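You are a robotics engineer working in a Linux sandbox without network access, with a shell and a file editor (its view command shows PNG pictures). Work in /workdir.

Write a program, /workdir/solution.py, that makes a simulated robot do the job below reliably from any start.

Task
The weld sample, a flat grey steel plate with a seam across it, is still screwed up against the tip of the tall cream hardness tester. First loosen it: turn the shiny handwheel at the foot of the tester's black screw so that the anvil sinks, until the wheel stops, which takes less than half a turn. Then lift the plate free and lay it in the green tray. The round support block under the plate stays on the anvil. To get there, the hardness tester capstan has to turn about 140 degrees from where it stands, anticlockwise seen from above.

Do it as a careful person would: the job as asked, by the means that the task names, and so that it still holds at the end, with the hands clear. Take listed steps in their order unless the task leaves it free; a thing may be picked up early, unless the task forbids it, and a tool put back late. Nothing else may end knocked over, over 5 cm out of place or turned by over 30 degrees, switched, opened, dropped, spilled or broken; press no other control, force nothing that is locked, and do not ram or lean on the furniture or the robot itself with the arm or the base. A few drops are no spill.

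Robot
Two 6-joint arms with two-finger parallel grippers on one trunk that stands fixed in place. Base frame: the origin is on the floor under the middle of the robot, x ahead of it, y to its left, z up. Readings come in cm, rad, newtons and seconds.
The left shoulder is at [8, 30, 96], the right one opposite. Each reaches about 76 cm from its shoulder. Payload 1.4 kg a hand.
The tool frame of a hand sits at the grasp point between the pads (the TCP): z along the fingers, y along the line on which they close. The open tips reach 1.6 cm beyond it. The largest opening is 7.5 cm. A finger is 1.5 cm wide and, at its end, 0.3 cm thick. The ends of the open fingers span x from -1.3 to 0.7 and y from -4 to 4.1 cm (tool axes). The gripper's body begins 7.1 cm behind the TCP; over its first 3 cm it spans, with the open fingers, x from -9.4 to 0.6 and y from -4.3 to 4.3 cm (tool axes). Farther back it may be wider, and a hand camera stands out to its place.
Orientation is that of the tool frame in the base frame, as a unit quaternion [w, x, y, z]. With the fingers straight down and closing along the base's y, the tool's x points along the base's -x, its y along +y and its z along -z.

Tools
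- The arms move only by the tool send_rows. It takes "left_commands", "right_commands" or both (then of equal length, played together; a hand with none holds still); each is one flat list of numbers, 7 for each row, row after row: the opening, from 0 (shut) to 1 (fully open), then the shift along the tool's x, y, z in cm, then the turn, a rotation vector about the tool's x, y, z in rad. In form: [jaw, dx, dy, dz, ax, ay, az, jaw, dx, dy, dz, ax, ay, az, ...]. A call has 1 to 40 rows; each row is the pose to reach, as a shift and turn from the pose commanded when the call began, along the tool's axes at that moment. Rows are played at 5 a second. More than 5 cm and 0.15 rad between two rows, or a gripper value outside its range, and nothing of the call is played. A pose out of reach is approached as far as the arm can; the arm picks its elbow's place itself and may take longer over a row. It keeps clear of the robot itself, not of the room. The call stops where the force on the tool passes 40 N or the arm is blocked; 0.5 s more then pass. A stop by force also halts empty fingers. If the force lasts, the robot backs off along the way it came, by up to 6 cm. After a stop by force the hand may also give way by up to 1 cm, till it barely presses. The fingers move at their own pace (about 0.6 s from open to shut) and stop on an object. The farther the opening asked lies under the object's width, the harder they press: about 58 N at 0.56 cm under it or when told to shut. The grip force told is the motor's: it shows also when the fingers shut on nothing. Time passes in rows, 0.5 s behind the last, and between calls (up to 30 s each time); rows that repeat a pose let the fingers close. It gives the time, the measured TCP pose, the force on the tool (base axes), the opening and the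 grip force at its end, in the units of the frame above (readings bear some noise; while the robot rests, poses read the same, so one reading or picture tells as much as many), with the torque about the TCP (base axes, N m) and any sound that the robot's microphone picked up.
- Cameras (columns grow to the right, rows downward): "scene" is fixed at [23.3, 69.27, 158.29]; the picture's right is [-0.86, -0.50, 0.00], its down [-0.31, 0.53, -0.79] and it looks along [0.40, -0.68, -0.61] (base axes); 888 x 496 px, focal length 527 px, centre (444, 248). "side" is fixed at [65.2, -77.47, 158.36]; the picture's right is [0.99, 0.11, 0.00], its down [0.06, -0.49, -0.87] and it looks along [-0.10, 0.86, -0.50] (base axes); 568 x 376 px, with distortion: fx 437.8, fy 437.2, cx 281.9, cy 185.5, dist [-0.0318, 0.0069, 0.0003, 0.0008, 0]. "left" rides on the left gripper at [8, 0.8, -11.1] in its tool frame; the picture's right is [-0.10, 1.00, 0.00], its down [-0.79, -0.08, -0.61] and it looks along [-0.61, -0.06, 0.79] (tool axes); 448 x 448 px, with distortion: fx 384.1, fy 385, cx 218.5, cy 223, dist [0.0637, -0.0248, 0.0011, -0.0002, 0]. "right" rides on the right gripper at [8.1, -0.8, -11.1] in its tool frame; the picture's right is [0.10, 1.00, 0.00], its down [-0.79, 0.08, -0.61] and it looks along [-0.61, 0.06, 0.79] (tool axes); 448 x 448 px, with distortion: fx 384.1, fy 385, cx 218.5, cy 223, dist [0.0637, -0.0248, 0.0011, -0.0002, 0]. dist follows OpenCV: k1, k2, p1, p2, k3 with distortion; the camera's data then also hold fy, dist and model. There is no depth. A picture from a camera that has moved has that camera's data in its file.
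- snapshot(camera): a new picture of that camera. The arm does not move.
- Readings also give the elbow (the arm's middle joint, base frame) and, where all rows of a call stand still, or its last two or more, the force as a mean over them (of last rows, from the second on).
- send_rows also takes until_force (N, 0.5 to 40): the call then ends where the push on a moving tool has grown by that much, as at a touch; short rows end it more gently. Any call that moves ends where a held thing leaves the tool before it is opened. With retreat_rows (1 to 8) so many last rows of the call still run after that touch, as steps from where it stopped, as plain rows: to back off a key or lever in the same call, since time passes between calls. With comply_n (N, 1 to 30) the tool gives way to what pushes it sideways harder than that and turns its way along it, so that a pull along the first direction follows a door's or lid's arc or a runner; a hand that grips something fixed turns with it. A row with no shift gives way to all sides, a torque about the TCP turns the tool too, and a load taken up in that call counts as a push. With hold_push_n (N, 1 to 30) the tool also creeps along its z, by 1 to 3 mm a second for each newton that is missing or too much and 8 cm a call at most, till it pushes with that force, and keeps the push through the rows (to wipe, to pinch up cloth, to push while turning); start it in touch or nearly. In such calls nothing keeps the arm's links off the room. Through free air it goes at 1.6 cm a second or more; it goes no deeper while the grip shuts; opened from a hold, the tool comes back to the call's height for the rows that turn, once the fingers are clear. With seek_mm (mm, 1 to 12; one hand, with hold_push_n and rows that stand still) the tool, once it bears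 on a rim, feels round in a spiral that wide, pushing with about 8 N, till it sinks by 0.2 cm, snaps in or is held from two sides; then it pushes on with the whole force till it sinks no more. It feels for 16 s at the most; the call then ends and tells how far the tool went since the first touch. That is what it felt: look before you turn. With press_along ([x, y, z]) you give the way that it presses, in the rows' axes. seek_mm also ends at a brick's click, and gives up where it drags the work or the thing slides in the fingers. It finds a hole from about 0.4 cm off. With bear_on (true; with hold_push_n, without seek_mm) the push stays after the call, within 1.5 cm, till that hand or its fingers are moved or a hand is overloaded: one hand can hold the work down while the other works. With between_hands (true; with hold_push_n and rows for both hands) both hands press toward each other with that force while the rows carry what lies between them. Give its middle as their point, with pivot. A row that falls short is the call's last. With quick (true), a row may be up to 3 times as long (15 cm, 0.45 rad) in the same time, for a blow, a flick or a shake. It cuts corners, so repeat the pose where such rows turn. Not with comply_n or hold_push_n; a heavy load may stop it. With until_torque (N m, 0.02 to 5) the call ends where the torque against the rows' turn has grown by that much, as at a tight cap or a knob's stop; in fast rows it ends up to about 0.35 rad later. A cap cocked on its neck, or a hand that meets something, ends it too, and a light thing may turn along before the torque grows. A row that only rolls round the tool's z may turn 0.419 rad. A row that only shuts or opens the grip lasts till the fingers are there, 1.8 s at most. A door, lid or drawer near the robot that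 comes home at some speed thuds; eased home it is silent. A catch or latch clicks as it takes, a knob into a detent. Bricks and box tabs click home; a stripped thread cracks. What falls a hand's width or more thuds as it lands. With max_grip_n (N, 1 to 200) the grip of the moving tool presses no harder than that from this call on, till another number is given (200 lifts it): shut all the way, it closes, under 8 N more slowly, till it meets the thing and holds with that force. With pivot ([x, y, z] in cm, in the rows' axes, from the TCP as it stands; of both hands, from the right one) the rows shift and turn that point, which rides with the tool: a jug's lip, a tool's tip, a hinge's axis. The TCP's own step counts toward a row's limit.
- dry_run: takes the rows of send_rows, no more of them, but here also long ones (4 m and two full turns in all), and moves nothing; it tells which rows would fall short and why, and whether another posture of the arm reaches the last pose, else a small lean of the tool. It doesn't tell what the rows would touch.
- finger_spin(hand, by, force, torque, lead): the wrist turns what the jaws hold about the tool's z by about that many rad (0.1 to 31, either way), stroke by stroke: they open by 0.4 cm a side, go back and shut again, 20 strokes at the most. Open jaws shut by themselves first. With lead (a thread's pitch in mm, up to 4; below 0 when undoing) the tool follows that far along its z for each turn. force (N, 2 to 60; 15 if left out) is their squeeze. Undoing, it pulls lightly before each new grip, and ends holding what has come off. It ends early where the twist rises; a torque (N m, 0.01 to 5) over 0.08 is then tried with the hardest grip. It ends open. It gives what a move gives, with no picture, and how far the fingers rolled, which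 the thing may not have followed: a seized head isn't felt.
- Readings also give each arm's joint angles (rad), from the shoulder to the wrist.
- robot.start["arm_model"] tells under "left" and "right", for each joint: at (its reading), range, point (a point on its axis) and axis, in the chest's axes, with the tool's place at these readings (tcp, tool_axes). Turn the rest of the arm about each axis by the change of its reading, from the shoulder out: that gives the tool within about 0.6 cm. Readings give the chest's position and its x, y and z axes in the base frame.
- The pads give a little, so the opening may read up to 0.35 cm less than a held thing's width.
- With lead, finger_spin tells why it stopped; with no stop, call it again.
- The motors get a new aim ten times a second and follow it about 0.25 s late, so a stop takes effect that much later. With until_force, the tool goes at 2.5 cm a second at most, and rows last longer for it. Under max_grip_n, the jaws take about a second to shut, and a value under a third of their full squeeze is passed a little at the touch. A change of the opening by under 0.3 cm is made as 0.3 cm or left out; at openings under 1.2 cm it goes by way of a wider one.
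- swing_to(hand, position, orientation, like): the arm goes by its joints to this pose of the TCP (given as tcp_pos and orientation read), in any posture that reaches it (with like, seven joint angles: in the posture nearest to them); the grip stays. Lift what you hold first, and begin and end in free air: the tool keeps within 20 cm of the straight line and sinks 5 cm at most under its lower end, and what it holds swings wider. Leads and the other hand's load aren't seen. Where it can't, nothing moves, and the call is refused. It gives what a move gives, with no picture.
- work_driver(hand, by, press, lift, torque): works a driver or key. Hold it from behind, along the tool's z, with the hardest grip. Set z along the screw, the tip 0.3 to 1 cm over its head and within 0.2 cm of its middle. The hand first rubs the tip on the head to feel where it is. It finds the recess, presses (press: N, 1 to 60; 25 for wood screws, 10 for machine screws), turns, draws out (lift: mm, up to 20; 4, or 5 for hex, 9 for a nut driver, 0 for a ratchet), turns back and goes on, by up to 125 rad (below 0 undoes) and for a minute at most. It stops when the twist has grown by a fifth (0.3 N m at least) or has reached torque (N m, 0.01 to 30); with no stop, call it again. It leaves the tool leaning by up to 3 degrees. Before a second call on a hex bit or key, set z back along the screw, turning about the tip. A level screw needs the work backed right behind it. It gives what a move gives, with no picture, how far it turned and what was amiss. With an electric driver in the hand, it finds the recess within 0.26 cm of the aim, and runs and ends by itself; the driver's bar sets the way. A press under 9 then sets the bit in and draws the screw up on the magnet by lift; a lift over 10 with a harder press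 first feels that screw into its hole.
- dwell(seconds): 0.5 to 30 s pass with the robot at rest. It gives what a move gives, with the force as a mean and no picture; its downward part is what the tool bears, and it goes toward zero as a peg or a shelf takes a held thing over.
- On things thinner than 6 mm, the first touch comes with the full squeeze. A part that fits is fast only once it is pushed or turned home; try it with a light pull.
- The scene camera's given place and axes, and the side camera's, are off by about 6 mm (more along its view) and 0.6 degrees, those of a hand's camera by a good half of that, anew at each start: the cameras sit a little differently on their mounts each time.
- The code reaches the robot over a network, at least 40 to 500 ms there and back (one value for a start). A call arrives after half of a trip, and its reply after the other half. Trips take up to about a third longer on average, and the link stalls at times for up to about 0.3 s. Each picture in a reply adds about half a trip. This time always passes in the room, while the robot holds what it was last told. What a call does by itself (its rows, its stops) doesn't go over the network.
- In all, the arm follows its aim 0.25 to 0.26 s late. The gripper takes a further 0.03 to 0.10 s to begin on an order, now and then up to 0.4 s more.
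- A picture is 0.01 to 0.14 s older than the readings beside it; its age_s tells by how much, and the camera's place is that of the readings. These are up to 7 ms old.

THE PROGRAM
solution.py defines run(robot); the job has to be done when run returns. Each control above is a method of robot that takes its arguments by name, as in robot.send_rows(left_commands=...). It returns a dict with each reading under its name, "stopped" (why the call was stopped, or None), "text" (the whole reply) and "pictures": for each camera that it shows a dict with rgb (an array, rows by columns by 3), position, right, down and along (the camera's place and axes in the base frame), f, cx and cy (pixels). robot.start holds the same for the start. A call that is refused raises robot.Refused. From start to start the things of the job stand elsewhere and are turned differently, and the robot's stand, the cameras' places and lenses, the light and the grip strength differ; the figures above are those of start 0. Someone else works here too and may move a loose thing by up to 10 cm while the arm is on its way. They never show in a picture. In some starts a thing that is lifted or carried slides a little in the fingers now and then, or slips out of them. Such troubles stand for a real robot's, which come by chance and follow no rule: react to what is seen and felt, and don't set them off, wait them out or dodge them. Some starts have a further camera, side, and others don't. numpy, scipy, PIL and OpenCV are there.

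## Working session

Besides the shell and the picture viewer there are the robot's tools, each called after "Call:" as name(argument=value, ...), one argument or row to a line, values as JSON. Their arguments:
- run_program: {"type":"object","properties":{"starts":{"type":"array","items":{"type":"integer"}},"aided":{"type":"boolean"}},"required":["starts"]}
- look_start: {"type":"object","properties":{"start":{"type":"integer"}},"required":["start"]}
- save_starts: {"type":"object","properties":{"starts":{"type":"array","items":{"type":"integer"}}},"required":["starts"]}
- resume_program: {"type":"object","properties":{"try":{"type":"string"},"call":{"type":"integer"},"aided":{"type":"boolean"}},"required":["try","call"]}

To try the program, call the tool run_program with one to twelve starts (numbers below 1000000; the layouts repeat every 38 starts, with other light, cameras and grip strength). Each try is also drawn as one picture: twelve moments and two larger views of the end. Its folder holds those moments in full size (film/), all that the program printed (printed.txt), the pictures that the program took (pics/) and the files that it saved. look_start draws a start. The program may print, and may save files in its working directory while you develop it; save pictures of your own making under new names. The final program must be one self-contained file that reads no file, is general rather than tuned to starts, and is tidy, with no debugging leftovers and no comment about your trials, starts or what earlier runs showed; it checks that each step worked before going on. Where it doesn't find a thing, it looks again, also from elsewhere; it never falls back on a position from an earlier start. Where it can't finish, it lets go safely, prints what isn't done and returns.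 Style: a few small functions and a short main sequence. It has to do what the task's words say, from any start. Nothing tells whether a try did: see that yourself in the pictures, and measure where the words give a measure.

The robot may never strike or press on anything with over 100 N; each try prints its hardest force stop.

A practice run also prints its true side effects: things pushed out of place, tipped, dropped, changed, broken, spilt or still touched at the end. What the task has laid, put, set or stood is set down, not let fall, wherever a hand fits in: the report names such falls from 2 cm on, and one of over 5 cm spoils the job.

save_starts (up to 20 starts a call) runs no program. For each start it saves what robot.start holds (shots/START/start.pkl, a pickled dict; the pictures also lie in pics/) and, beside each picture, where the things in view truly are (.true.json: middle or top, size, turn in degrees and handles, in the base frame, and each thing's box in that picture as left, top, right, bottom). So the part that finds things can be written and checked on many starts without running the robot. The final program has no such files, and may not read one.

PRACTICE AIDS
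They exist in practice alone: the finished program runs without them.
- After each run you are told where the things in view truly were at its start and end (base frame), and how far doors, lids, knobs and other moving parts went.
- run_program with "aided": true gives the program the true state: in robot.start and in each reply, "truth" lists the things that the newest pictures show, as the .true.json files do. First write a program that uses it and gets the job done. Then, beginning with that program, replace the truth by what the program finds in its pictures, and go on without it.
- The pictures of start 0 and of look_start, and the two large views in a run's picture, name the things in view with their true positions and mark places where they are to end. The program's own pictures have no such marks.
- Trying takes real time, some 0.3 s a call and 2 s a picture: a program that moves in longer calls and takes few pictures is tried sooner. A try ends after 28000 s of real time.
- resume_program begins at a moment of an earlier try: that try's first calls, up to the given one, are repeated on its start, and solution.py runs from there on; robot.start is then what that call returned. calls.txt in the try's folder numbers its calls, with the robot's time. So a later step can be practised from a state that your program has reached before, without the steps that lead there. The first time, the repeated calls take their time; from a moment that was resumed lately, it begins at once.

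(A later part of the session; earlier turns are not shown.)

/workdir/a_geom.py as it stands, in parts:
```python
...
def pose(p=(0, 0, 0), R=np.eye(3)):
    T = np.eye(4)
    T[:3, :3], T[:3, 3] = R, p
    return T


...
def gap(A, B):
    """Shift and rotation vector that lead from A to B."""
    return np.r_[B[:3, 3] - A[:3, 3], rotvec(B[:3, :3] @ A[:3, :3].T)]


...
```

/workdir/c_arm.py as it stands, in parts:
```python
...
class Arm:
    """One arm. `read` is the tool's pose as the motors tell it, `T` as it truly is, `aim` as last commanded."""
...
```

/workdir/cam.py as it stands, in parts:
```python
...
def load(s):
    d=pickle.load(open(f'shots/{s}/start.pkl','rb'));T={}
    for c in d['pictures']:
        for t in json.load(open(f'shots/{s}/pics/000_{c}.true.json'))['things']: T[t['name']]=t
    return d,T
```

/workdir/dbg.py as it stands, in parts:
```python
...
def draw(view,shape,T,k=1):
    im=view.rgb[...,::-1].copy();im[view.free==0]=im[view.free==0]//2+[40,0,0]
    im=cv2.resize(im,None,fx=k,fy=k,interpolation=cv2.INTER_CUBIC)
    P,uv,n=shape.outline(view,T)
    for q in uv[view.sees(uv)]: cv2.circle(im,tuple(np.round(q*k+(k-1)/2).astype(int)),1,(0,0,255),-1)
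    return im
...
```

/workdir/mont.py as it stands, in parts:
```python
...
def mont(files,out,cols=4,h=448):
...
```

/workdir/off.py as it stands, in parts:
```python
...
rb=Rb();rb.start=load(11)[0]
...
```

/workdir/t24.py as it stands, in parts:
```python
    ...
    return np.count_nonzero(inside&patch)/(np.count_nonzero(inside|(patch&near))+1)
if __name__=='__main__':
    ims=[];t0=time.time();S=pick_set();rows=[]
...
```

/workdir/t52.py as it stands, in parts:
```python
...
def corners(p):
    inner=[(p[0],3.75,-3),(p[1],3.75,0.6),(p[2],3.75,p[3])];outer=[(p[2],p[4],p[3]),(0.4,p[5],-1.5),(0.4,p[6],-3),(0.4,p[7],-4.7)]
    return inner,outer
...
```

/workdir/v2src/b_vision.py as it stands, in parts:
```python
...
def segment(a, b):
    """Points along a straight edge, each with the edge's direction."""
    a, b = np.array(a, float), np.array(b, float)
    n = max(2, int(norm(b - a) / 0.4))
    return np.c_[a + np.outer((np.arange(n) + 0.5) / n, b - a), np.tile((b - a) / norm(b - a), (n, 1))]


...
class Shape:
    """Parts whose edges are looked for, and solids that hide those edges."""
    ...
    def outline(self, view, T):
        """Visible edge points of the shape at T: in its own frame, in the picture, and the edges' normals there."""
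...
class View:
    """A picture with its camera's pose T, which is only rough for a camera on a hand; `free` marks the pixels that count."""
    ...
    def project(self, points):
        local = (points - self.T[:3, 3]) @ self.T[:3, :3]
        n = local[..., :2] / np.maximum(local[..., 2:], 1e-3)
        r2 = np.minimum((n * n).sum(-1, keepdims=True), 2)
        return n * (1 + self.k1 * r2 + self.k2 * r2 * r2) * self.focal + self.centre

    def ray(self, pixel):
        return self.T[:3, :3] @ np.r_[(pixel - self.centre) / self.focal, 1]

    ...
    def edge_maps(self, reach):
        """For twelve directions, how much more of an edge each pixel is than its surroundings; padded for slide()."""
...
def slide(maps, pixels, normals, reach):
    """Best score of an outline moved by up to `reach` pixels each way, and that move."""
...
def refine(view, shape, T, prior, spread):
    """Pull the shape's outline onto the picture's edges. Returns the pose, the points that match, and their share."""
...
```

```bash
cd /workdir && cat dbg.py off.py t53.py t50.py noside.py nofixed.py show.sh brief.sh
```

```text
import pickle,sys
np.set_printoptions(precision=1,suppress=True,linewidth=200)
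LOG=[]
def ypr(R):
    e=Rotation.from_matrix(R[:3,:3]).as_euler('ZYZ',degrees=True);e[1]-=90;return e.round()
def draw(view,shape,T,k=1):
    im=view.rgb[...,::-1].copy();im[view.free==0]=im[view.free==0]//2+[40,0,0]
    im=cv2.resize(im,None,fx=k,fy=k,interpolation=cv2.INTER_CUBIC)
    P,uv,n=shape.outline(view,T)
    for q in uv[view.sees(uv)]: cv2.circle(im,tuple(np.round(q*k+(k-1)/2).astype(int)),1,(0,0,255),-1)
    return im
def truth(r,name):
    for t in r.get('truth',[]):
        if t['name']==name: return t
def tell(r):
    o=[]
    for t in r.get('truth',[]):
        if t['name']=='weld sample': o+=['plate',t['centre'],t['yaw'],t['tilt']]
        if t['name']=='hardness tester capstan': o+=['peg',round(270-t['now'],1)]
        if t['name']=='tested tray': o+=['tray',t['centre'][:2],t['yaw']]
    print('    truth',*o)
class Spy:
    def __init__(s,robot): s.robot=robot;s.start=robot.start;s.Refused=robot.Refused;s.last=robot.start;s.n=0
    def send_rows(s,**k): s.n+=1;s.last=s.robot.send_rows(**k);s.rows=max(len(v) for n,v in k.items() if n.endswith('commands'))//7;return s.last
    def snapshot(s,**k): s.n+=1;s.shot=s.robot.snapshot(**k);return s.shot
def snap(robot,cam='scene'):
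    r=robot.snapshot(camera=cam);tell(r);return r
_follow,_grip,_view,_fit,_correct=Arm.follow,Arm.grip,Arm.view,fit,Arm.correct
def d_follow(s,poses,*a,**k):
    ok=_follow(s,poses,*a,**k);r=s.robot.last;st=r['stopped'];g=gap(s.read,s.aim)
    snd=[l[:60] for l in r['text'].split('\n') if not l.startswith(('left','right','chest','clock','truth','stop'))]
    if s.holds_plate():
        dq=s.inverse(s.aim,s.joints)[0]-s.inverse(s.read,s.joints)[0];u=s.sag(s.joints,1);snd+=['load %.1f'%(dq@u/(u@u))]
    if len(poses)<=2 and not st and not snd:
        if s.T[2,3]>117 and s.opening: print('  ~',*(gap(poses[-1],s.T)[1:3]*10).round().astype(int),end='')
        if len(poses)==1 or s.T[2,3]>117: return ok
    print(f"#{s.robot.n} {s.side[0]}{s.robot.rows}",s.T[:3,3],ypr(s.T),'e',gap(poses[-1],s.T)[:3],'lag %.1f'%norm(g[:3]),'F',np.array(r[s.side+'_ft_force']).round(),'w',s.width,'sl %.2f'%(s.joints[2]-.24),(st or '').replace('stopped in row','STOP').replace(' hand)',')')[:72],*snd)
    return ok
def d_grip(s,w,**k):
    if s.opening==0: snap(s.robot)
    _grip(s,w,**k);r=s.robot.last;print(f"#{s.robot.n} grip",w,s.width,r[s.side+'_gripper_force'],(r['stopped'] or '')[:80])
def d_view(s):
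    v=_view(s);v.reply=s.robot.shot;v.n=s.robot.n;return v
_fp=fit_plate
def fit_plate(view,guess,*a):
    if a: return _fp(view,guess,*a)
    return d_fit(view,PLATE,[guess],done=_fp(view,guess))
def d_fit(view,shape,guesses,*a,done=None,**k):
    if shape is PLATE and done is None: return _fit(view,shape,guesses,*a,**k)
    T,f=done or _fit(view,shape,guesses,*a,**k);m=shift(*shape.middle);g=gap(guesses[0]@m,T@m);n=getattr(view,'n',0)
    print(f'#{n} fit %.2f'%f,g[:3],np.degrees(g[3:]))
    cv2.imwrite(f'fit{n:03d}.png',draw(view,shape,T))
    if hasattr(view,'reply'):
        LOG.append(dict(n=n,reply=view.reply,cam=view.T,free=np.packbits(view.free),guesses=guesses,T=T,share=f,parts=len(shape.parts)));pickle.dump(LOG,open('log.pkl','wb'))
    return T,f
Arm.follow,Arm.grip,Arm.view,fit=d_follow,d_grip,d_view,d_fit

_peg,_find,_plan,_edge,_run=peg_contrast,find,plan,spot_edge,run
def peg_contrast(view,T,A):
    c=_peg(view,T,A);print('  view',A[c.argmax()],'%.2f'%c.max());return c
_rw=read_wheel
def read_wheel(left,*a):
    r=_rw(left,*a);t=truth(left.robot.shot,'hardness tester capstan');print('PEG',r,'true',t and round(270-t['now'],1));return r
ROBOT=[]
def find(name,spot,enough,*views):
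    last=[]
    def sp(v):
        T,sh=spot(v);last[:]=[v]
        if 'edge' in name: print('edge',np.array(T),'%.2f'%sh);return T,sh
        if name=='plate' or sh<=enough:
            print('  spot',name,getattr(v,'n',''),'%.2f'%sh,T is not None and T[:2,3],T is not None and round(heading(T[:,0])))
            if T is not None and name=='plate': cv2.imwrite(f'spot{getattr(v,"n",ROBOT[0].n):03d}.png',draw(v,PLATE,T))
        if name=='plate' and hasattr(v,'reply'):
            LOG.append(dict(n=v.n,reply=v.reply,cam=v.T,free=np.packbits(v.free),guesses=[],T=T,share=sh,parts=0));pickle.dump(LOG,open('log.pkl','wb'))
        return T,sh
    T=_find(name,sp,enough,*views)
    if 'edge' not in name: print('FOUND',name,T[:2,3],round(heading(T[:,0])),end='');tell(getattr(last[0],'reply',ROBOT[0].shot))
    return T
def plan(*a):
    r=_plan(*a)
    if r.arm: print('PLAN %.0f'%r.cost,r.arm.side,r.pitch,r.plate[:2,3],round(heading(r.plate[:,0])))
    return r
_match=match_tray
def match_tray(view,tray):
    if not hasattr(view,'n') or sys._getframe(1).f_code.co_name=='<genexpr>': return _match(view,tray)
    T,o=_match(view,tray);print('#%d match %.2f'%(view.n,o),(inv(tray)@T)[:2,3],round(heading((inv(tray)@T)[:,0]),1),end='');tell(view.reply)
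    im=draw(view,TRAY,T);im[green(view)>0,1]+=25;cv2.imwrite(f'fit{view.n:03d}.png',im)
    LOG.append(dict(n=view.n,reply=view.reply,cam=view.T,free=np.packbits(view.free),guesses=[tray],T=T,share=o,parts=2));pickle.dump(LOG,open('log.pkl','wb'))
    return T,o
_sight=sight_tray
def sight_tray(arm,held,tray,again):
    robot=arm.robot;A=arm.T;r=_sight(arm,held,tray,again);g=gap(A,arm.T);print('sight',r[1],g[:3],np.degrees(g[3:]))
    v=View(robot.shot['pictures'][arm.side]) if arm.side in robot.shot['pictures'] else None
    if v: v.T=arm.T@arm.mount;cv2.imwrite(f'sight{robot.n:03d}.png',draw(v,TRAY,r[0]))
    return r
def run(robot):
    robot=Spy(robot);ROBOT.append(robot)
    try: _run(robot)
    finally: snap(robot)
    print(' '*3000)
import os,json,glob
for f in ['a_geom.py','b_vision.py','c_arm.py','d_find.py','e_steps.py','dbg.py']:
    if os.path.exists(f): exec(open(f).read())
fit=_fit;fit_plate=_fp
from cam import load
from mont import mont
class Rb: pass
rb=Rb();rb.start=load(11)[0]
L=Arm(rb,'left');Rr=Arm(rb,'right')
def picfile(f):
    d=json.load(open(f[:-4]+'.json'));d['rgb']=cv2.imread(f)[...,::-1];return d
class Fake:
    def __init__(s,start): s.start=start;s.n=0
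    def snapshot(s,**k): s.shot=s.r;return s.r
def replay(run,n,width=5.97):
    e=[e for e in pickle.load(open(f'runs/{run}/log.pkl','rb')) if e['n']==n][0]
    side=list(e['reply']['pictures'])[0]
    rb=Fake(load(int(run.split('start')[1])%38)[0]);rb.r=e['reply'];a=Arm(rb,side);a.width=width
    a.view();a.error=gap(a.read@a.WRIST,e['cam']@inv(a.mount)@a.WRIST)
    return a,a.view(),e
exec(open('off.py').read())
np.set_printoptions(precision=2,suppress=True,linewidth=200)
from scipy.optimize import least_squares
S=list(range(26))+[60,98,136,174]
V=[]
for side in ('left','right'):
    for s in S:
        d=load(s)[0];rb.start=d;A=Arm(rb,side);v=View(d['pictures'][side]);v.T=A.mount;V.append((side,s,v,v.edge_maps(25)))
v=V[22][2];I=np.eye(4);m=np.array([1,-1,1])
pairs=[((129.8,182.3),(321.3,166)),((123,181.7),(328,166)),((135.5,201.6),(318.7,187)),((91.7,227),(362,205.7))]
def pts(p): return np.array([(p[0],3.75,p[1]),(p[0],p[2],p[1]),(p[3],3.75,p[4]),(p[5],p[6],p[7]),(p[8],3.75,-3),(p[9],p[10],-4)])
def res(x):
    P=pts(x);T=moved(I,x[11:]);o=[x[11:]/[.1,.3,.1,.006,.006,.006],[(x[9]-x[5])/.3]]
    for k,(a,b) in enumerate(pairs): o+=[v.project(at(T,P[k]*m))-a,v.project(at(T,P[k]))-b]
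    for i,j,a,b in ((2,4,(133.4,359),(341,343.5)),(3,5,(1.4,319),(447,265))):
        for s_,u in ((m,a),(1,b)):
            q=v.project(at(T,(P[i]+np.outer(np.linspace(0,1.6,400),P[j]-P[i]))*s_));k=norm(q-u,axis=1).argmin();k=min(k,398);d=q[k+1]-q[k]
            o+=[[(d[0]*(u-q[k])[1]-d[1]*(u-q[k])[0])/norm(d)]]
    return np.concatenate(o)
r=least_squares(res,np.r_[.4,1.7,4,-1,1.5,.4,4.4,-1,-4.3,.4,5.5,np.zeros(6)]);print(r.x,r.fun);p=r.x[:11]
class Lines:
    def __init__(s,p):
        P=pts(p);o=[]
        for i,j,n in ((4,2,16),(2,0,5),(0,1,2),(1,3,8),(3,5,12)):
            a,b=P[i],P[j];o.append(np.c_[a+np.outer((np.arange(n)+.5)/n,b-a),np.tile((b-a)/norm(b-a),(n,1))])
        o=np.vstack(o);s.e=np.vstack([o,o*[1,-1,1,1,-1,1]])
    def edges(s,eye): return s.e
sh=lambda p:Shape([Lines(p)],[],(0,0,0))
def cal(v,maps,S_):
    _,px,n=S_.outline(v,I);sc,mv=slide(maps,px,n,25);spot=v.project(np.zeros(3))
    d=(v.ray(spot+mv)-v.ray(spot))*12.5
    return refine(v,S_,pose(d),I,[.3,.3,.3,.007,.007,.007])
for it in range(7):
    S_=sh(p);R=[cal(v,m_,S_) for _,_,v,m_ in V];G=np.array([gap(I,r[0]) for r in R]);print(p,'share %.2f min %.2f'%(np.mean([r[2] for r in R]),min(r[2] for r in R)),'mean',G.mean(0)[:3],'sd',G.std(0)[:3])
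    mean=G.mean(0)*[1,0,1,0,0,0];H=np.eye(len(p))*50;g=np.zeros(len(p))
    for (_,_,v,_),r in zip(V,R):
        T=r[0];_,px,n=S_.outline(v,T);miss,tr=nearest_edges(v,px,n,4);tr=tr*v.sees(px)/(1+(miss/1.5)**2)
        J=np.stack([((sh(p+d).outline(v,T)[1]-px)*n).sum(1)/1e-3 for d in np.eye(len(p))*1e-3],1)
        H+=J.T@(J*tr[:,None]);g+=J.T@(tr*miss)
    p=p+np.linalg.solve(H,g);p[[0,3,5,8,9]]+=mean[0];p[[1,4,7]]+=mean[2]
print(pts(p));print('left',G[:30].mean(0)[:3],'right',G[30:].mean(0)[:3]);print(np.sort(G[:,1]));print(np.sort([r[2] for r in R]))
mont([draw(V[i][2],S_,R[i][0],2)[280:800] for i in (0,9,22,31,45,int(np.argmin([r[2] for r in R])))],'m.png',3,300)
exec(open('off.py').read())
np.set_printoptions(precision=2,suppress=True,linewidth=200)
a,v,e=replay('043_start174',10,7.5)
G=e['guesses'][0];sh=tester_shape(0,130)
_r=refine
def refine(*k):
    r=_r(*k);m=shift(*sh.middle);print('start',gap(G@m,k[2]@m)[:3],'->',gap(G@m,r[0]@m)[:3],np.degrees(gap(G,r[0])[3:]),'%.0f %.2f'%r[1:]);return r
fit(v,sh,[G])
# mean finger pictures, in a common ideal camera
acc={}
for side in ('left','right'):
    ims=[]
    for s in list(range(26))+[60,98,136,174]:
        d=load(s)[0];rb.start=d;A=Arm(rb,side);v=View(d['pictures'][side]);v.T=A.mount
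        if s==0: print(side,A.mount)
        u=np.dstack(np.meshgrid(np.arange(448.),np.arange(448.)));n=(u-223.5)/384
        P=at(A.mount,np.dstack([n,np.ones((448,448))])*15)
        ims.append(cv2.remap(v.rgb,v.project(P).astype(np.float32),None,cv2.INTER_LINEAR))
    acc[side]=np.array(ims)
pickle.dump(acc,open('v/fing.pkl','wb'))
mont([cv2.convertScaleAbs(acc[k].mean(0)[...,::-1],alpha=1.6) for k in acc]+[cv2.convertScaleAbs(acc['left'][i][...,::-1],alpha=1.6) for i in (0,5,9,22)],'m.png',3,448)

_run2=run
def run(robot):
    robot.start['pictures'].pop('side',None)
    _run2(robot)

def fixed_views(robot):
    v=View(robot.snapshot(camera='scene')['pictures']['scene']);v.free[:]=0
    yield v
#!/bin/bash
sed -e 's/stopped in row/STOP/' -e 's/([a-z]* hand): //' -e 's/(the readings.*//' -e 's/plate \[7[27].0, [0-9]*.0, 11[89].[0-9]\] -\?180.0 0//' -e 's/peg 270.0 pl/pl/' -e 's/  */ /g' -e 's/\[ /[/g' -e 's/\. / /g' -e 's/\.\]/]/g' runs/$1/printed.txt | cut -c1-${2:-150}
#!/bin/bash
# brief.sh run : only the decisive lines after the wheel phase
./show.sh $1 ${2:-130} | sed -n '/^FOUND tray/,$p' | grep -vE '^#[0-9]+ [lr][0-9]+ .*sl [0-9.-]+ $|grip (7.5|6.35)|^FOUND tray|grip 0 [0-9.]+ [0-9]\.[0-9] |^#[0-9]+ [lr][12] .*load|^ truth *$' | sed -e 's/ F \[[^]]*\]//' -e 's/; the comm.*//' -e 's/the held thing left the tool/LOST/' -e 's/ tray \[.*//' -e 's/ truth peg [0-9.]*$//'
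```

```bash
cd /workdir && cp -r v2src /tmp/v2src_bak 2>/dev/null; mkdir -p v3src && cp a_geom.py b_vision.py c_arm.py d_find.py e_steps.py v3src/ && cat > t54.py <<'EOF'
exec(open('off.py').read())
import time
np.set_printoptions(precision=2,suppress=True,linewidth=200)
class Wire:
    def __init__(self, corners):
        self.all_edges = np.vstack([segment(a, b) for a, b in zip(corners, corners[1:])])
    def edges(self, eye): return self.all_edges
FINGER = np.array([(-3.8, 3.75, -3), (-0.75, 3.75, 1.43), (0.57, 3.75, 1.51), (0.57, 4.02, 1.51), (0.59, 4.49, -1.18), (0.5, 5.77, -4)])
FINGERS = Shape([Wire(FINGER), Wire(FINGER*[1,-1,1])], [], (0,0,0))
I=np.eye(4)
def cal(v,depths=(-0.6,-0.3,0,0.3,0.6)):
    maps=v.edge_maps(25);R=[]
    for d in depths:
        T=pose(v.T[:3,2]*d)
        _,px,n=FINGERS.outline(v,T);sc,mv=slide(maps,px,n,25);spot=v.project(T[:3,3])
        T=pose((v.ray(spot+mv)-v.ray(spot))*12.5)@T
        R.append(refine(v,FINGERS,T,I,[.3,.3,.3,.007,.007,.007]))
    return max(R,key=lambda r:r[1])
if __name__=='__main__':
  S=list(range(26))+[60,98,136,174];out=[];ims=[]
  t=time.time()
  for side in ('left','right'):
    for s in S:
        d=load(s)[0];rb.start=d;A=Arm(rb,side);v=View(d['pictures'][side]);v.T=A.mount
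        T,m,sh=cal(v);out.append((sh,side,s,gap(I,T)[:3],m));ims.append(draw(v,FINGERS,T,2)[280:800])
  print((time.time()-t)/60)
  o=np.argsort([x[0] for x in out])
  for i in o[:14]: print('%.2f'%out[i][0],*out[i][1:])
  print(np.array([out[i][0] for i in o]));G=np.array([x[3] for x in out]);print(G.mean(0),G.std(0))
  mont([ims[i] for i in o[:9]],'m.png',3,300)
EOF
python3 t54.py
```

```text
0.17042415142059325
0.41 left 14 [-0.38  0.27 -0.16] 24.70697363317763
0.45 right 16 [0.31 0.28 0.2 ] 27.6189392952359
0.45 left 12 [ 0.18  0.31 -0.  ] 27.636050739247953
0.47 right 20 [ 0.02  0.33 -0.12] 29.428521447124012
0.48 right 0 [ 0.06 -0.15  0.12] 29.482244958048586
0.49 left 136 [-0.08 -0.13 -0.02] 30.33564475863506
0.50 left 19 [-0.08  0.33  0.05] 30.259638602606444
0.52 right 5 [ 0.07 -0.11  0.05] 31.529143806953154
0.53 left 11 [ 0.11 -0.04  0.04] 32.70366969920029
0.54 left 7 [ 0.13 -0.17 -0.28] 33.0
0.56 left 15 [-0.15  0.06 -0.35] 35.0
0.59 right 9 [-0.27  0.32  0.11] 36.65090126722896
0.67 right 13 [-0.41  0.01  0.23] 41.63903853199126
0.69 left 22 [-0.12  0.14  0.21] 43.0
[0.41 0.45 0.45 0.47 0.48 0.49 0.5  0.52 0.53 0.54 0.56 0.59 0.67 0.69 0.7  0.71 0.72 0.73 0.75 0.76 0.78 0.79 0.8  0.8  0.81 0.82 0.82 0.82 0.82 0.82 0.82 0.83 0.84 0.84 0.84 0.85 0.86 0.87 0.87
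 0.87 0.87 0.87 0.87 0.89 0.89 0.89 0.89 0.89 0.9  0.92 0.92 0.94 0.94 0.94 0.94 0.95 0.95 0.95 0.95 0.97]
[ 0.01  0.   -0.01] [0.23 0.24 0.2 ]
```

View /workdir/m.png

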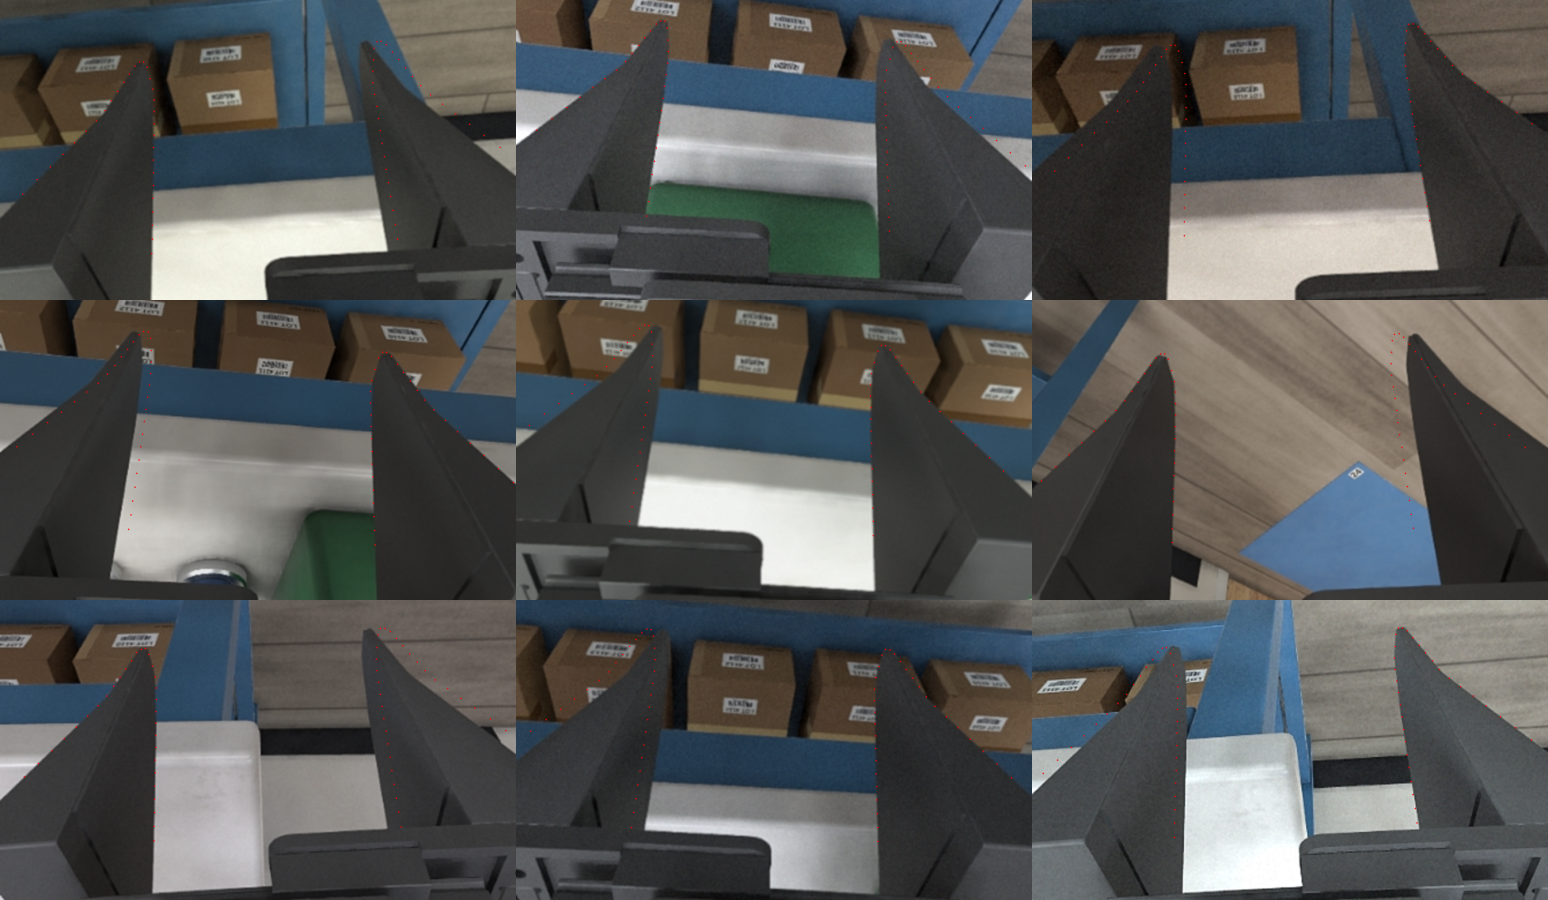

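```bash
cd /workdir && sed -i 's/def cal(v,depths=(-0.6,-0.3,0,0.3,0.6))/def cal(v,depths=np.arange(-1.5,1.6,0.3))/' t54.py && sed -i 's/out.append((sh,side,s,gap(I,T)\[:3\],m))/out.append((sh,side,s,gap(I,T)[:3]@v.T[:3,:3],m))/' t54.py && python3 t54.py
```

```text
0.2092267910639445
0.41 left 14 [0.31 0.38 0.08] 24.706973633177466
0.46 left 12 [ 0.29 -0.16 -0.13] 27.803345546820644
0.46 right 16 [-0.04 -0.4  -0.04] 28.647911667910495
0.47 right 20 [ 0.33  0.08 -0.09] 29.428521447123586
0.48 right 0 [-0.14 -0.13  0.05] 29.502314761770318
0.49 left 136 [-0.13  0.09  0.05] 30.33564475863523
0.50 left 19 [0.34 0.   0.07] 30.417463160372794
0.52 right 5 [-0.1  -0.09 -0.  ] 31.529143806953424
0.54 left 11 [-0.05 -0.11 -0.03] 33.18106710848827
0.54 left 7 [-0.18  0.08 -0.3 ] 33.0
0.56 left 15 [ 0.07  0.33 -0.19] 35.0
0.59 right 9 [0.29 0.17 0.27] 36.650901267229415
0.67 right 13 [-0.03  0.18  0.43] 41.63904217264647
0.69 left 22 [ 0.15 -0.04  0.23] 43.0
[0.41 0.46 0.46 0.47 0.48 0.49 0.5  0.52 0.54 0.54 0.56 0.59 0.67 0.69 0.7  0.71 0.72 0.73 0.75 0.76 0.78 0.8  0.8  0.82 0.82 0.82 0.82 0.82 0.83 0.83 0.83 0.84 0.84 0.84 0.85 0.86 0.86 0.87 0.87
 0.87 0.87 0.87 0.87 0.89 0.89 0.89 0.89 0.89 0.9  0.92 0.92 0.94 0.94 0.94 0.95 0.95 0.95 0.95 0.95 0.97]
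[-0.   -0.01 -0.02] [0.24 0.21 0.22]
```

```bash
cd /workdir && cat > t55.py <<'EOF'
__name__='x';exec(open('t54.py').read())
S=list(range(26))+[60,98,136,174];rows=[]
for s in S:
  o=[]
  for side in ('left','right'):
    d=load(s)[0];rb.start=d;A=Arm(rb,side);v=View(d['pictures'][side]);v.T=A.mount;maps=v.edge_maps(30);mv=[]
    for part in FINGERS.parts:
        _,px,n=Shape([part],[],(0,0,0)).outline(v,I);sc,m=slide(maps,px,n,30);mv.append(m)
    T,m,sh=cal(v,(-.5,0,.5))
    o+=[side[0],d[side+'_width'],'f %.0f'%d['pictures'][side]['f'],mv[0],mv[1],'d',mv[0]-mv[1],'%.2f'%sh,'|']
  print(s,*o)
EOF
python3 t55.py
```

```text
0 l 7.5 f 384 [  6 -12] [ 7 -8] d [-1 -4] 0.93 | r 7.5 f 384 [-4 -4] [ 5 -2] d [-9 -2] 0.48 |
1 l 7.5 f 384 [  7 -10] [  0 -10] d [7 0] 0.83 | r 7.5 f 384 [6 6] [1 6] d [5 0] 0.80 |
2 l 7.5 f 384 [ 0 -6] [-1 -7] d [1 1] 0.82 | r 7.5 f 384 [0 2] [-2  0] d [2 2] 0.90 |
3 l 7.5 f 384 [-1  1] [2 2] d [-3 -1] 0.89 | r 7.5 f 384 [-2 -3] [-5 -6] d [3 3] 0.85 |
4 l 7.49 f 384 [2 1] [-3  1] d [5 0] 0.92 | r 7.49 f 384 [-1  0] [-8 -1] d [7 1] 0.87 |
5 l 7.5 f 384 [10 -2] [ 6 -1] d [ 4 -1] 0.89 | r 7.5 f 384 [-2 -2] [10 -1] d [-12  -1] 0.52 |
6 l 7.5 f 384 [-6  8] [-2  7] d [-4  1] 0.94 | r 7.5 f 384 [ 3 12] [ 2 14] d [ 1 -2] 0.84 |
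7 l 7.52 f 384 [-2  3] [-10   3] d [8 0] 0.54 | r 7.52 f 384 [ 0 -6] [ 1 -6] d [-1  0] 0.87 |
8 l 7.49 f 384 [3 9] [1 8] d [2 1] 0.94 | r 7.49 f 384 [-21   6] [-21  -1] d [0 7] 0.92 |
9 l 7.49 f 384 [-8  8] [-13   3] d [5 5] 0.79 | r 7.49 f 384 [4 4] [10  9] d [-6 -5] 0.59 |
10 l 7.49 f 384 [ 9 -4] [ 9 -3] d [ 0 -1] 0.86 | r 7.49 f 384 [-7  5] [-8  2] d [1 3] 0.83 |
11 l 7.49 f 384 [-1 -4] [ 7 -3] d [-8 -1] 0.52 | r 7.49 f 384 [ 3 -7] [ 7 -5] d [-4 -2] 0.70 |
12 l 7.5 f 384 [ 9 -7] [-5 -9] d [14  2] 0.44 | r 7.5 f 384 [ 2 -4] [ 1 -4] d [1 0] 0.84 |
13 l 7.5 f 384 [ 7 11] [ 5 11] d [2 0] 0.93 | r 7.5 f 384 [-5  5] [2 9] d [-7 -4] 0.67 |
14 l 7.51 f 384 [-3 15] [ 9 15] d [-12   0] 0.41 | r 7.51 f 384 [7 0] [7 5] d [ 0 -5] 0.81 |
15 l 7.5 f 384 [ 5 12] [ 0 11] d [5 1] 0.56 | r 7.5 f 384 [-12  -5] [-11  -7] d [-1  2] 0.71 |
16 l 7.49 f 384 [ 11 -24] [  6 -19] d [ 5 -5] 0.89 | r 7.49 f 384 [ -1 -12] [  8 -10] d [-9 -2] 0.22 |
17 l 7.5 f 384 [-5  6] [-11   3] d [6 3] 0.78 | r 7.5 f 384 [-9 -5] [-14  -9] d [5 4] 0.75 |
18 l 7.5 f 384 [0 2] [0 2] d [0 0] 0.94 | r 7.5 f 384 [13 -6] [ 6 -3] d [ 7 -3] 0.76 |
19 l 7.5 f 384 [-4  1] [10  1] d [-14   0] 0.44 | r 7.5 f 384 [-7  0] [-3  0] d [-4  0] 0.82 |
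20 l 7.5 f 384 [-9 -7] [-13 -11] d [4 4] 0.82 | r 7.5 f 384 [10  2] [0 3] d [10 -1] 0.47 |
21 l 7.5 f 384 [0 3] [-3  2] d [3 1] 0.89 | r 7.5 f 384 [-6 -1] [ 0 -1] d [-6  0] 0.82 |
22 l 7.51 f 384 [ 2 -2] [ 8 -2] d [-6  0] 0.69 | r 7.51 f 384 [ 0 -3] [ 2 -3] d [-2  0] 0.95 |
23 l 7.49 f 384 [-6 12] [-2  7] d [-4  5] 0.95 | r 7.49 f 384 [-7  5] [-1  6] d [-6 -1] 0.72 |
24 l 7.49 f 384 [-7  5] [-7  2] d [0 3] 0.82 | r 7.49 f 384 [-10   7] [-11   5] d [1 2] 0.95 |
25 l 7.51 f 384 [4 9] [ 6 12] d [-2 -3] 0.87 | r 7.51 f 384 [  6 -11] [  3 -11] d [3 0] 0.87 |
60 l 7.49 f 384 [2 3] [2 3] d [0 0] 0.82 | r 7.49 f 384 [-13   1] [-9 -1] d [-4  2] 0.97 |
98 l 7.51 f 384 [ 5 -5] [ 0 -5] d [5 0] 0.87 | r 7.51 f 384 [ -2 -15] [  2 -15] d [-4  0] 0.85 |
136 l 7.5 f 384 [10  2] [-3  3] d [13 -1] 0.49 | r 7.5 f 384 [8 4] [6 5] d [ 2 -1] 0.82 |
174 l 7.51 f 384 [4 5] [11  5] d [-7  0] 0.73 | r 7.51 f 384 [ 5 -8] [  1 -10] d [4 2] 0.89 |
```

```bash
cd /workdir && cat > t56.py <<'EOF'
__name__='x';exec(open('t54.py').read())
for side,s in (('left',14),('left',12),('left',19),('left',136),('right',5),('right',20),('left',18)):
    d=load(s)[0];rb.start=d;A=Arm(rb,side);v=View(d['pictures'][side]);v.T=A.mount;f0=v.focal.copy();maps=v.edge_maps(25)
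    print(side,s,{k:np.round(d['pictures'][side][k],3) for k in ('f','cx','cy')})
    o=[]
    for k in np.arange(.92,1.09,.02):
        v.focal=f0*k;_,px,n=FINGERS.outline(v,I);o.append(slide(maps,px,n,25)[0])
    print('  focal',np.array(o));v.focal=f0;o=[]
    for k in np.arange(-1.2,1.3,.3):
        _,px,n=FINGERS.outline(v,pose(v.T[:3,2]*k));o.append(slide(maps,px,n,25)[0])
    print('  depth',np.array(o));o=[]
    for k in np.arange(-.4,.41,.1):
        F=FINGER+[0,k,0];_,px,n=Shape([Wire(F),Wire(F*[1,-1,1])],[],(0,0,0)).outline(v,I);o.append(slide(maps,px,n,25)[0])
    print('  width',np.array(o))
EOF
python3 t56.py
```

```text
left 14 {'f': np.float64(384.1), 'cx': np.float64(218.5), 'cy': np.float64(223.0)}
  focal [25.31 27.98 24.77 17.44 11.36 12.77 14.3  13.46 14.43]
  depth [12.86 13.7  13.39 12.63 11.36 18.2  25.46 29.48 27.91]
  width [15.26 25.39 28.57 20.94 11.36 13.59 13.36 14.51 13.98]
left 12 {'f': np.float64(384.1), 'cx': np.float64(218.5), 'cy': np.float64(223.0)}
  focal [13.96 15.71 15.55 15.88 13.94 14.78 20.38 26.18 27.5 ]
  depth [26.81 28.15 20.32 14.63 13.94 15.95 15.16 15.4  13.71]
  width [14.48 14.04 14.96 15.74 13.94 16.36 26.3  27.87 16.21]
left 19 {'f': np.float64(384.1), 'cx': np.float64(218.5), 'cy': np.float64(223.0)}
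  focal [35.49 34.65 26.82 16.3  15.57 17.14 17.85 16.76 16.73]
  depth [15.4  15.32 15.87 16.47 15.57 16.6  27.07 35.87 36.19]
  width [17.18 33.12 34.59 19.78 15.57 18.   17.65 17.04 17.34]
left 136 {'f': np.float64(384.1), 'cx': np.float64(218.5), 'cy': np.float64(223.0)}
  focal [18.22 18.64 17.88 17.9  16.57 14.72 24.01 35.31 35.73]
  depth [31.62 36.11 27.15 15.31 16.57 18.15 18.25 18.46 18.04]
  width [17.86 18.51 18.67 18.66 16.57 17.33 34.41 34.14 19.24]
right 5 {'f': np.float64(384.1), 'cx': np.float64(218.5), 'cy': np.float64(223.0)}
  focal [25.02 27.5  21.4  13.14 13.35 14.58 15.16 15.1  15.87]
  depth [13.94 14.34 15.53 14.67 13.35 13.12 22.38 27.75 24.28]
  width [12.79 23.49 26.78 15.95 13.35 15.48 14.85 15.25 15.5 ]
right 20 {'f': np.float64(384.1), 'cx': np.float64(218.5), 'cy': np.float64(223.0)}
  focal [17.74 18.22 17.41 15.59 15.62 24.19 33.79 33.09 24.52]
  depth [18.89 30.28 32.81 24.13 15.62 15.14 17.96 18.9  18.29]
  width [18.37 18.63 18.85 16.41 15.62 28.39 34.52 21.43 17.39]
left 18 {'f': np.float64(384.1), 'cx': np.float64(218.5), 'cy': np.float64(223.0)}
  focal [15.22 14.19 20.66 31.35 35.98 31.85 20.51 13.87 16.02]
  depth [14.92 14.14 19.15 31.07 35.98 30.87 21.36 14.31 14.93]
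  width [16.88 16.69 14.21 27.72 35.98 27.89 15.48 16.24 17.41]
```

```bash
cd /workdir && cat > t57.py <<'EOF'
__name__='x';exec(open('t54.py').read())
for side,s in (('left',14),('left',136)):
    d=load(s)[0];rb.start=d;A=Arm(rb,side);v=View(d['pictures'][side]);v.T=A.mount;maps=v.edge_maps(25)
    for k in np.arange(-1.2,1.3,.3):
        T=pose(v.T[:3,2]*k)
        _,px,n=FINGERS.outline(v,T);sc,mv=slide(maps,px,n,25);spot=v.project(T[:3,3])
        T=pose((v.ray(spot+mv)-v.ray(spot))*12.5)@T
        r=refine(v,FINGERS,T,I,[.3,.3,.3,.007,.007,.007])
        print('%.1f %.1f'%(k,sc),mv,gap(I,T)[:3]@v.T[:3,:3],gap(I,r[0])[:3]@v.T[:3,:3],np.degrees(gap(I,r[0])[3:]),'%.0f %.2f'%r[1:])
EOF
python3 t57.py; grep -n "def cal" t54.py
```

```text
-1.2 12.9 [-12  22] [-0.39  0.71 -1.2 ] [-0.15  0.36  0.11] [-0.02  0.01  0.01] 22 0.35
-0.9 13.7 [-10  21] [-0.33  0.68 -0.9 ] [-0.15  0.36  0.11] [-0.02  0.01  0.01] 22 0.35
-0.6 13.4 [13 17] [ 0.42  0.55 -0.6 ] [0.31 0.38 0.09] [ 0.06  0.04 -0.05] 25 0.40
-0.3 12.6 [12 15] [ 0.39  0.49 -0.3 ] [0.31 0.38 0.08] [ 0.06  0.03 -0.05] 25 0.41
0.0 11.4 [-4 13] [-0.13  0.42 -0.  ] [-0.15  0.36  0.11] [-0.02  0.01  0.01] 22 0.35
0.3 18.2 [ 4 18] [0.13 0.58 0.3 ] [0.14 0.54 0.2 ] [-0.01  0.05 -0.01] 18 0.29
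0.6 25.5 [ 3 14] [0.1  0.45 0.6 ] [0.14 0.54 0.2 ] [-0.01  0.05 -0.01] 18 0.29
0.9 29.5 [ 3 10] [0.1  0.32 0.9 ] [0.14 0.54 0.2 ] [-0.01  0.05 -0.01] 18 0.29
1.2 27.9 [3 7] [0.1  0.23 1.2 ] [0.14 0.54 0.2 ] [-0.01  0.05 -0.01] 18 0.29
-1.2 31.6 [ 4 10] [ 0.13  0.32 -1.2 ] [ 0.04 -0.13 -0.05] [ 0.01 -0.01 -0.01] 12 0.20
-0.9 36.1 [3 6] [ 0.1   0.19 -0.9 ] [ 0.04 -0.13 -0.05] [ 0.01 -0.01 -0.01] 12 0.20
-0.6 27.1 [3 4] [ 0.1   0.13 -0.6 ] [ 0.04 -0.13 -0.05] [ 0.01 -0.01 -0.01] 12 0.20
-0.3 15.3 [ 6 -1] [ 0.2  -0.03 -0.3 ] [ 0.04 -0.13 -0.05] [ 0.01 -0.01 -0.01] 12 0.20
0.0 16.6 [-4  4] [-0.13  0.13  0.  ] [-0.13  0.09  0.05] [ 0.04  0.03 -0.02] 30 0.49
0.3 18.1 [-6  3] [-0.2  0.1  0.3] [-0.13  0.09  0.05] [ 0.04  0.03 -0.02] 30 0.49
0.6 18.3 [-7  1] [-0.23  0.03  0.6 ] [-0.13  0.09  0.05] [ 0.04  0.03 -0.02] 30 0.49
0.9 18.5 [-9  0] [-0.29 -0.    0.9 ] [-0.12  0.09  0.05] [ 0.04  0.03 -0.02] 30 0.49
1.2 18.0 [-11  -1] [-0.36 -0.03  1.2 ] [-0.12  0.09  0.05] [ 0.04  0.03 -0.02] 30 0.49
11:def cal(v,depths=np.arange(-1.5,1.6,0.3)):
```

```bash
cd /workdir && cat > t57.py <<'EOF'
__name__='x';exec(open('t54.py').read())
d=load(136)[0];side='left';rb.start=d;A=Arm(rb,side);v=View(d['pictures'][side]);v.T=A.mount;maps=v.edge_maps(25)
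T=pose(v.T[:3,2]*-.9)
_,px,n=FINGERS.outline(v,T);sc,mv=slide(maps,px,n,25);spot=v.project(T[:3,3])
T=pose((v.ray(spot+mv)-v.ray(spot))*12.5)@T
_ne=nearest_edges
def nearest_edges(*a):
    r=_ne(*a);print(a[-1],r[0].round(0)[::3],r[1].round(1)[::3]);return r
r=refine(v,FINGERS,T,I,[.3,.3,.3,.007,.007,.007])
import inspect
print(refine.__code__.co_firstlineno, refine.__code__.co_varnames)
mont([draw(v,FINGERS,T,2)[280:800],draw(v,FINGERS,r[0],2)[280:800]],'m.png',2,500)
EOF
python3 t57.py
```

```text
10 [ 2.  1.  1.  0.  1.  1.  0. -0.  0. -0.  0.  0.  0.  0. -1. -0. -0. -0. -0.  0.] [1. 1. 1. 1. 1. 1. 1. 1. 1. 1. 1. 1. 1. 1. 1. 1. 1. 1. 1. 1.]
8 [ 1.  1.  0. -0.  1.  0.  0.  0.  0.  0.  0.  0.  0.  0. -1. -0.  0.  0.  0.  0.] [1. 1. 1. 1. 1. 1. 1. 1. 1. 1. 1. 1. 1. 1. 1. 1. 1. 1. 1. 1.]
6 [ 1.  1.  0. -0.  1.  0.  0.  0.  0.  0.  0.  0.  0.  0. -1. -0.  0.  0.  0.  0.] [1. 1. 1. 1. 1. 1. 1. 1. 1. 1. 1. 1. 1. 1. 1. 1. 1. 1. 1. 1.]
4 [ 2.  1.  0. -0.  1.  0.  0. -0.  0.  0.  0.  0.  0. -0. -1. -0.  0.  0.  0.  0.] [1. 1. 1. 1. 1. 1. 1. 1. 1. 1. 1. 1. 1. 1. 1. 1. 1. 1. 1. 1.]
3 [ 2.  1.  0.  0.  1.  0.  0. -0.  0.  0.  0.  0.  0. -0. -1. -1.  0.  0. -0.  0.] [1. 1. 1. 1. 1. 1. 1. 1. 1. 1. 1. 1. 1. 1. 1. 1. 1. 1. 1. 1.]
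3 [ 2.  1.  1.  0.  1.  1.  0. -0.  0.  0.  0. -0. -0. -0. -2. -1.  0.  0. -0.  0.] [1. 1. 1. 1. 1. 1. 1. 1. 1. 1. 1. 1. 1. 1. 1. 1. 1. 1. 1. 1.]
2 [-1.  1.  1.  0.  1.  1.  0. -0.  0.  0.  0. -0. -0. -0. -2. -1.  0.  0. -0.  0.] [0. 1. 1. 1. 1. 1. 1. 1. 1. 1. 1. 1. 1. 1. 0. 1. 1. 1. 1. 1.]
2 [-2. -2. -2. -2.  1. -0. -2. -2. -1.  0. -2. -2. -1. -2. -2. -2. -0.  0. -1. -1. -2.] [0.  0.  0.  0.  0.1 0.1 0.  0.  1.  1.  0.  0.  1.  1.  0.  0.  1.  1.  1.  1.  0. ]
187 ('view', 'shape', 'T', 'prior', 'spread', 'nudged', 'stiffness', 'reach', 'points', 'pixels', 'normals', 'seen', 'miss', 'trust', 'd', 'J', 'step', 'pull', '_', 'w', 'matched')
```

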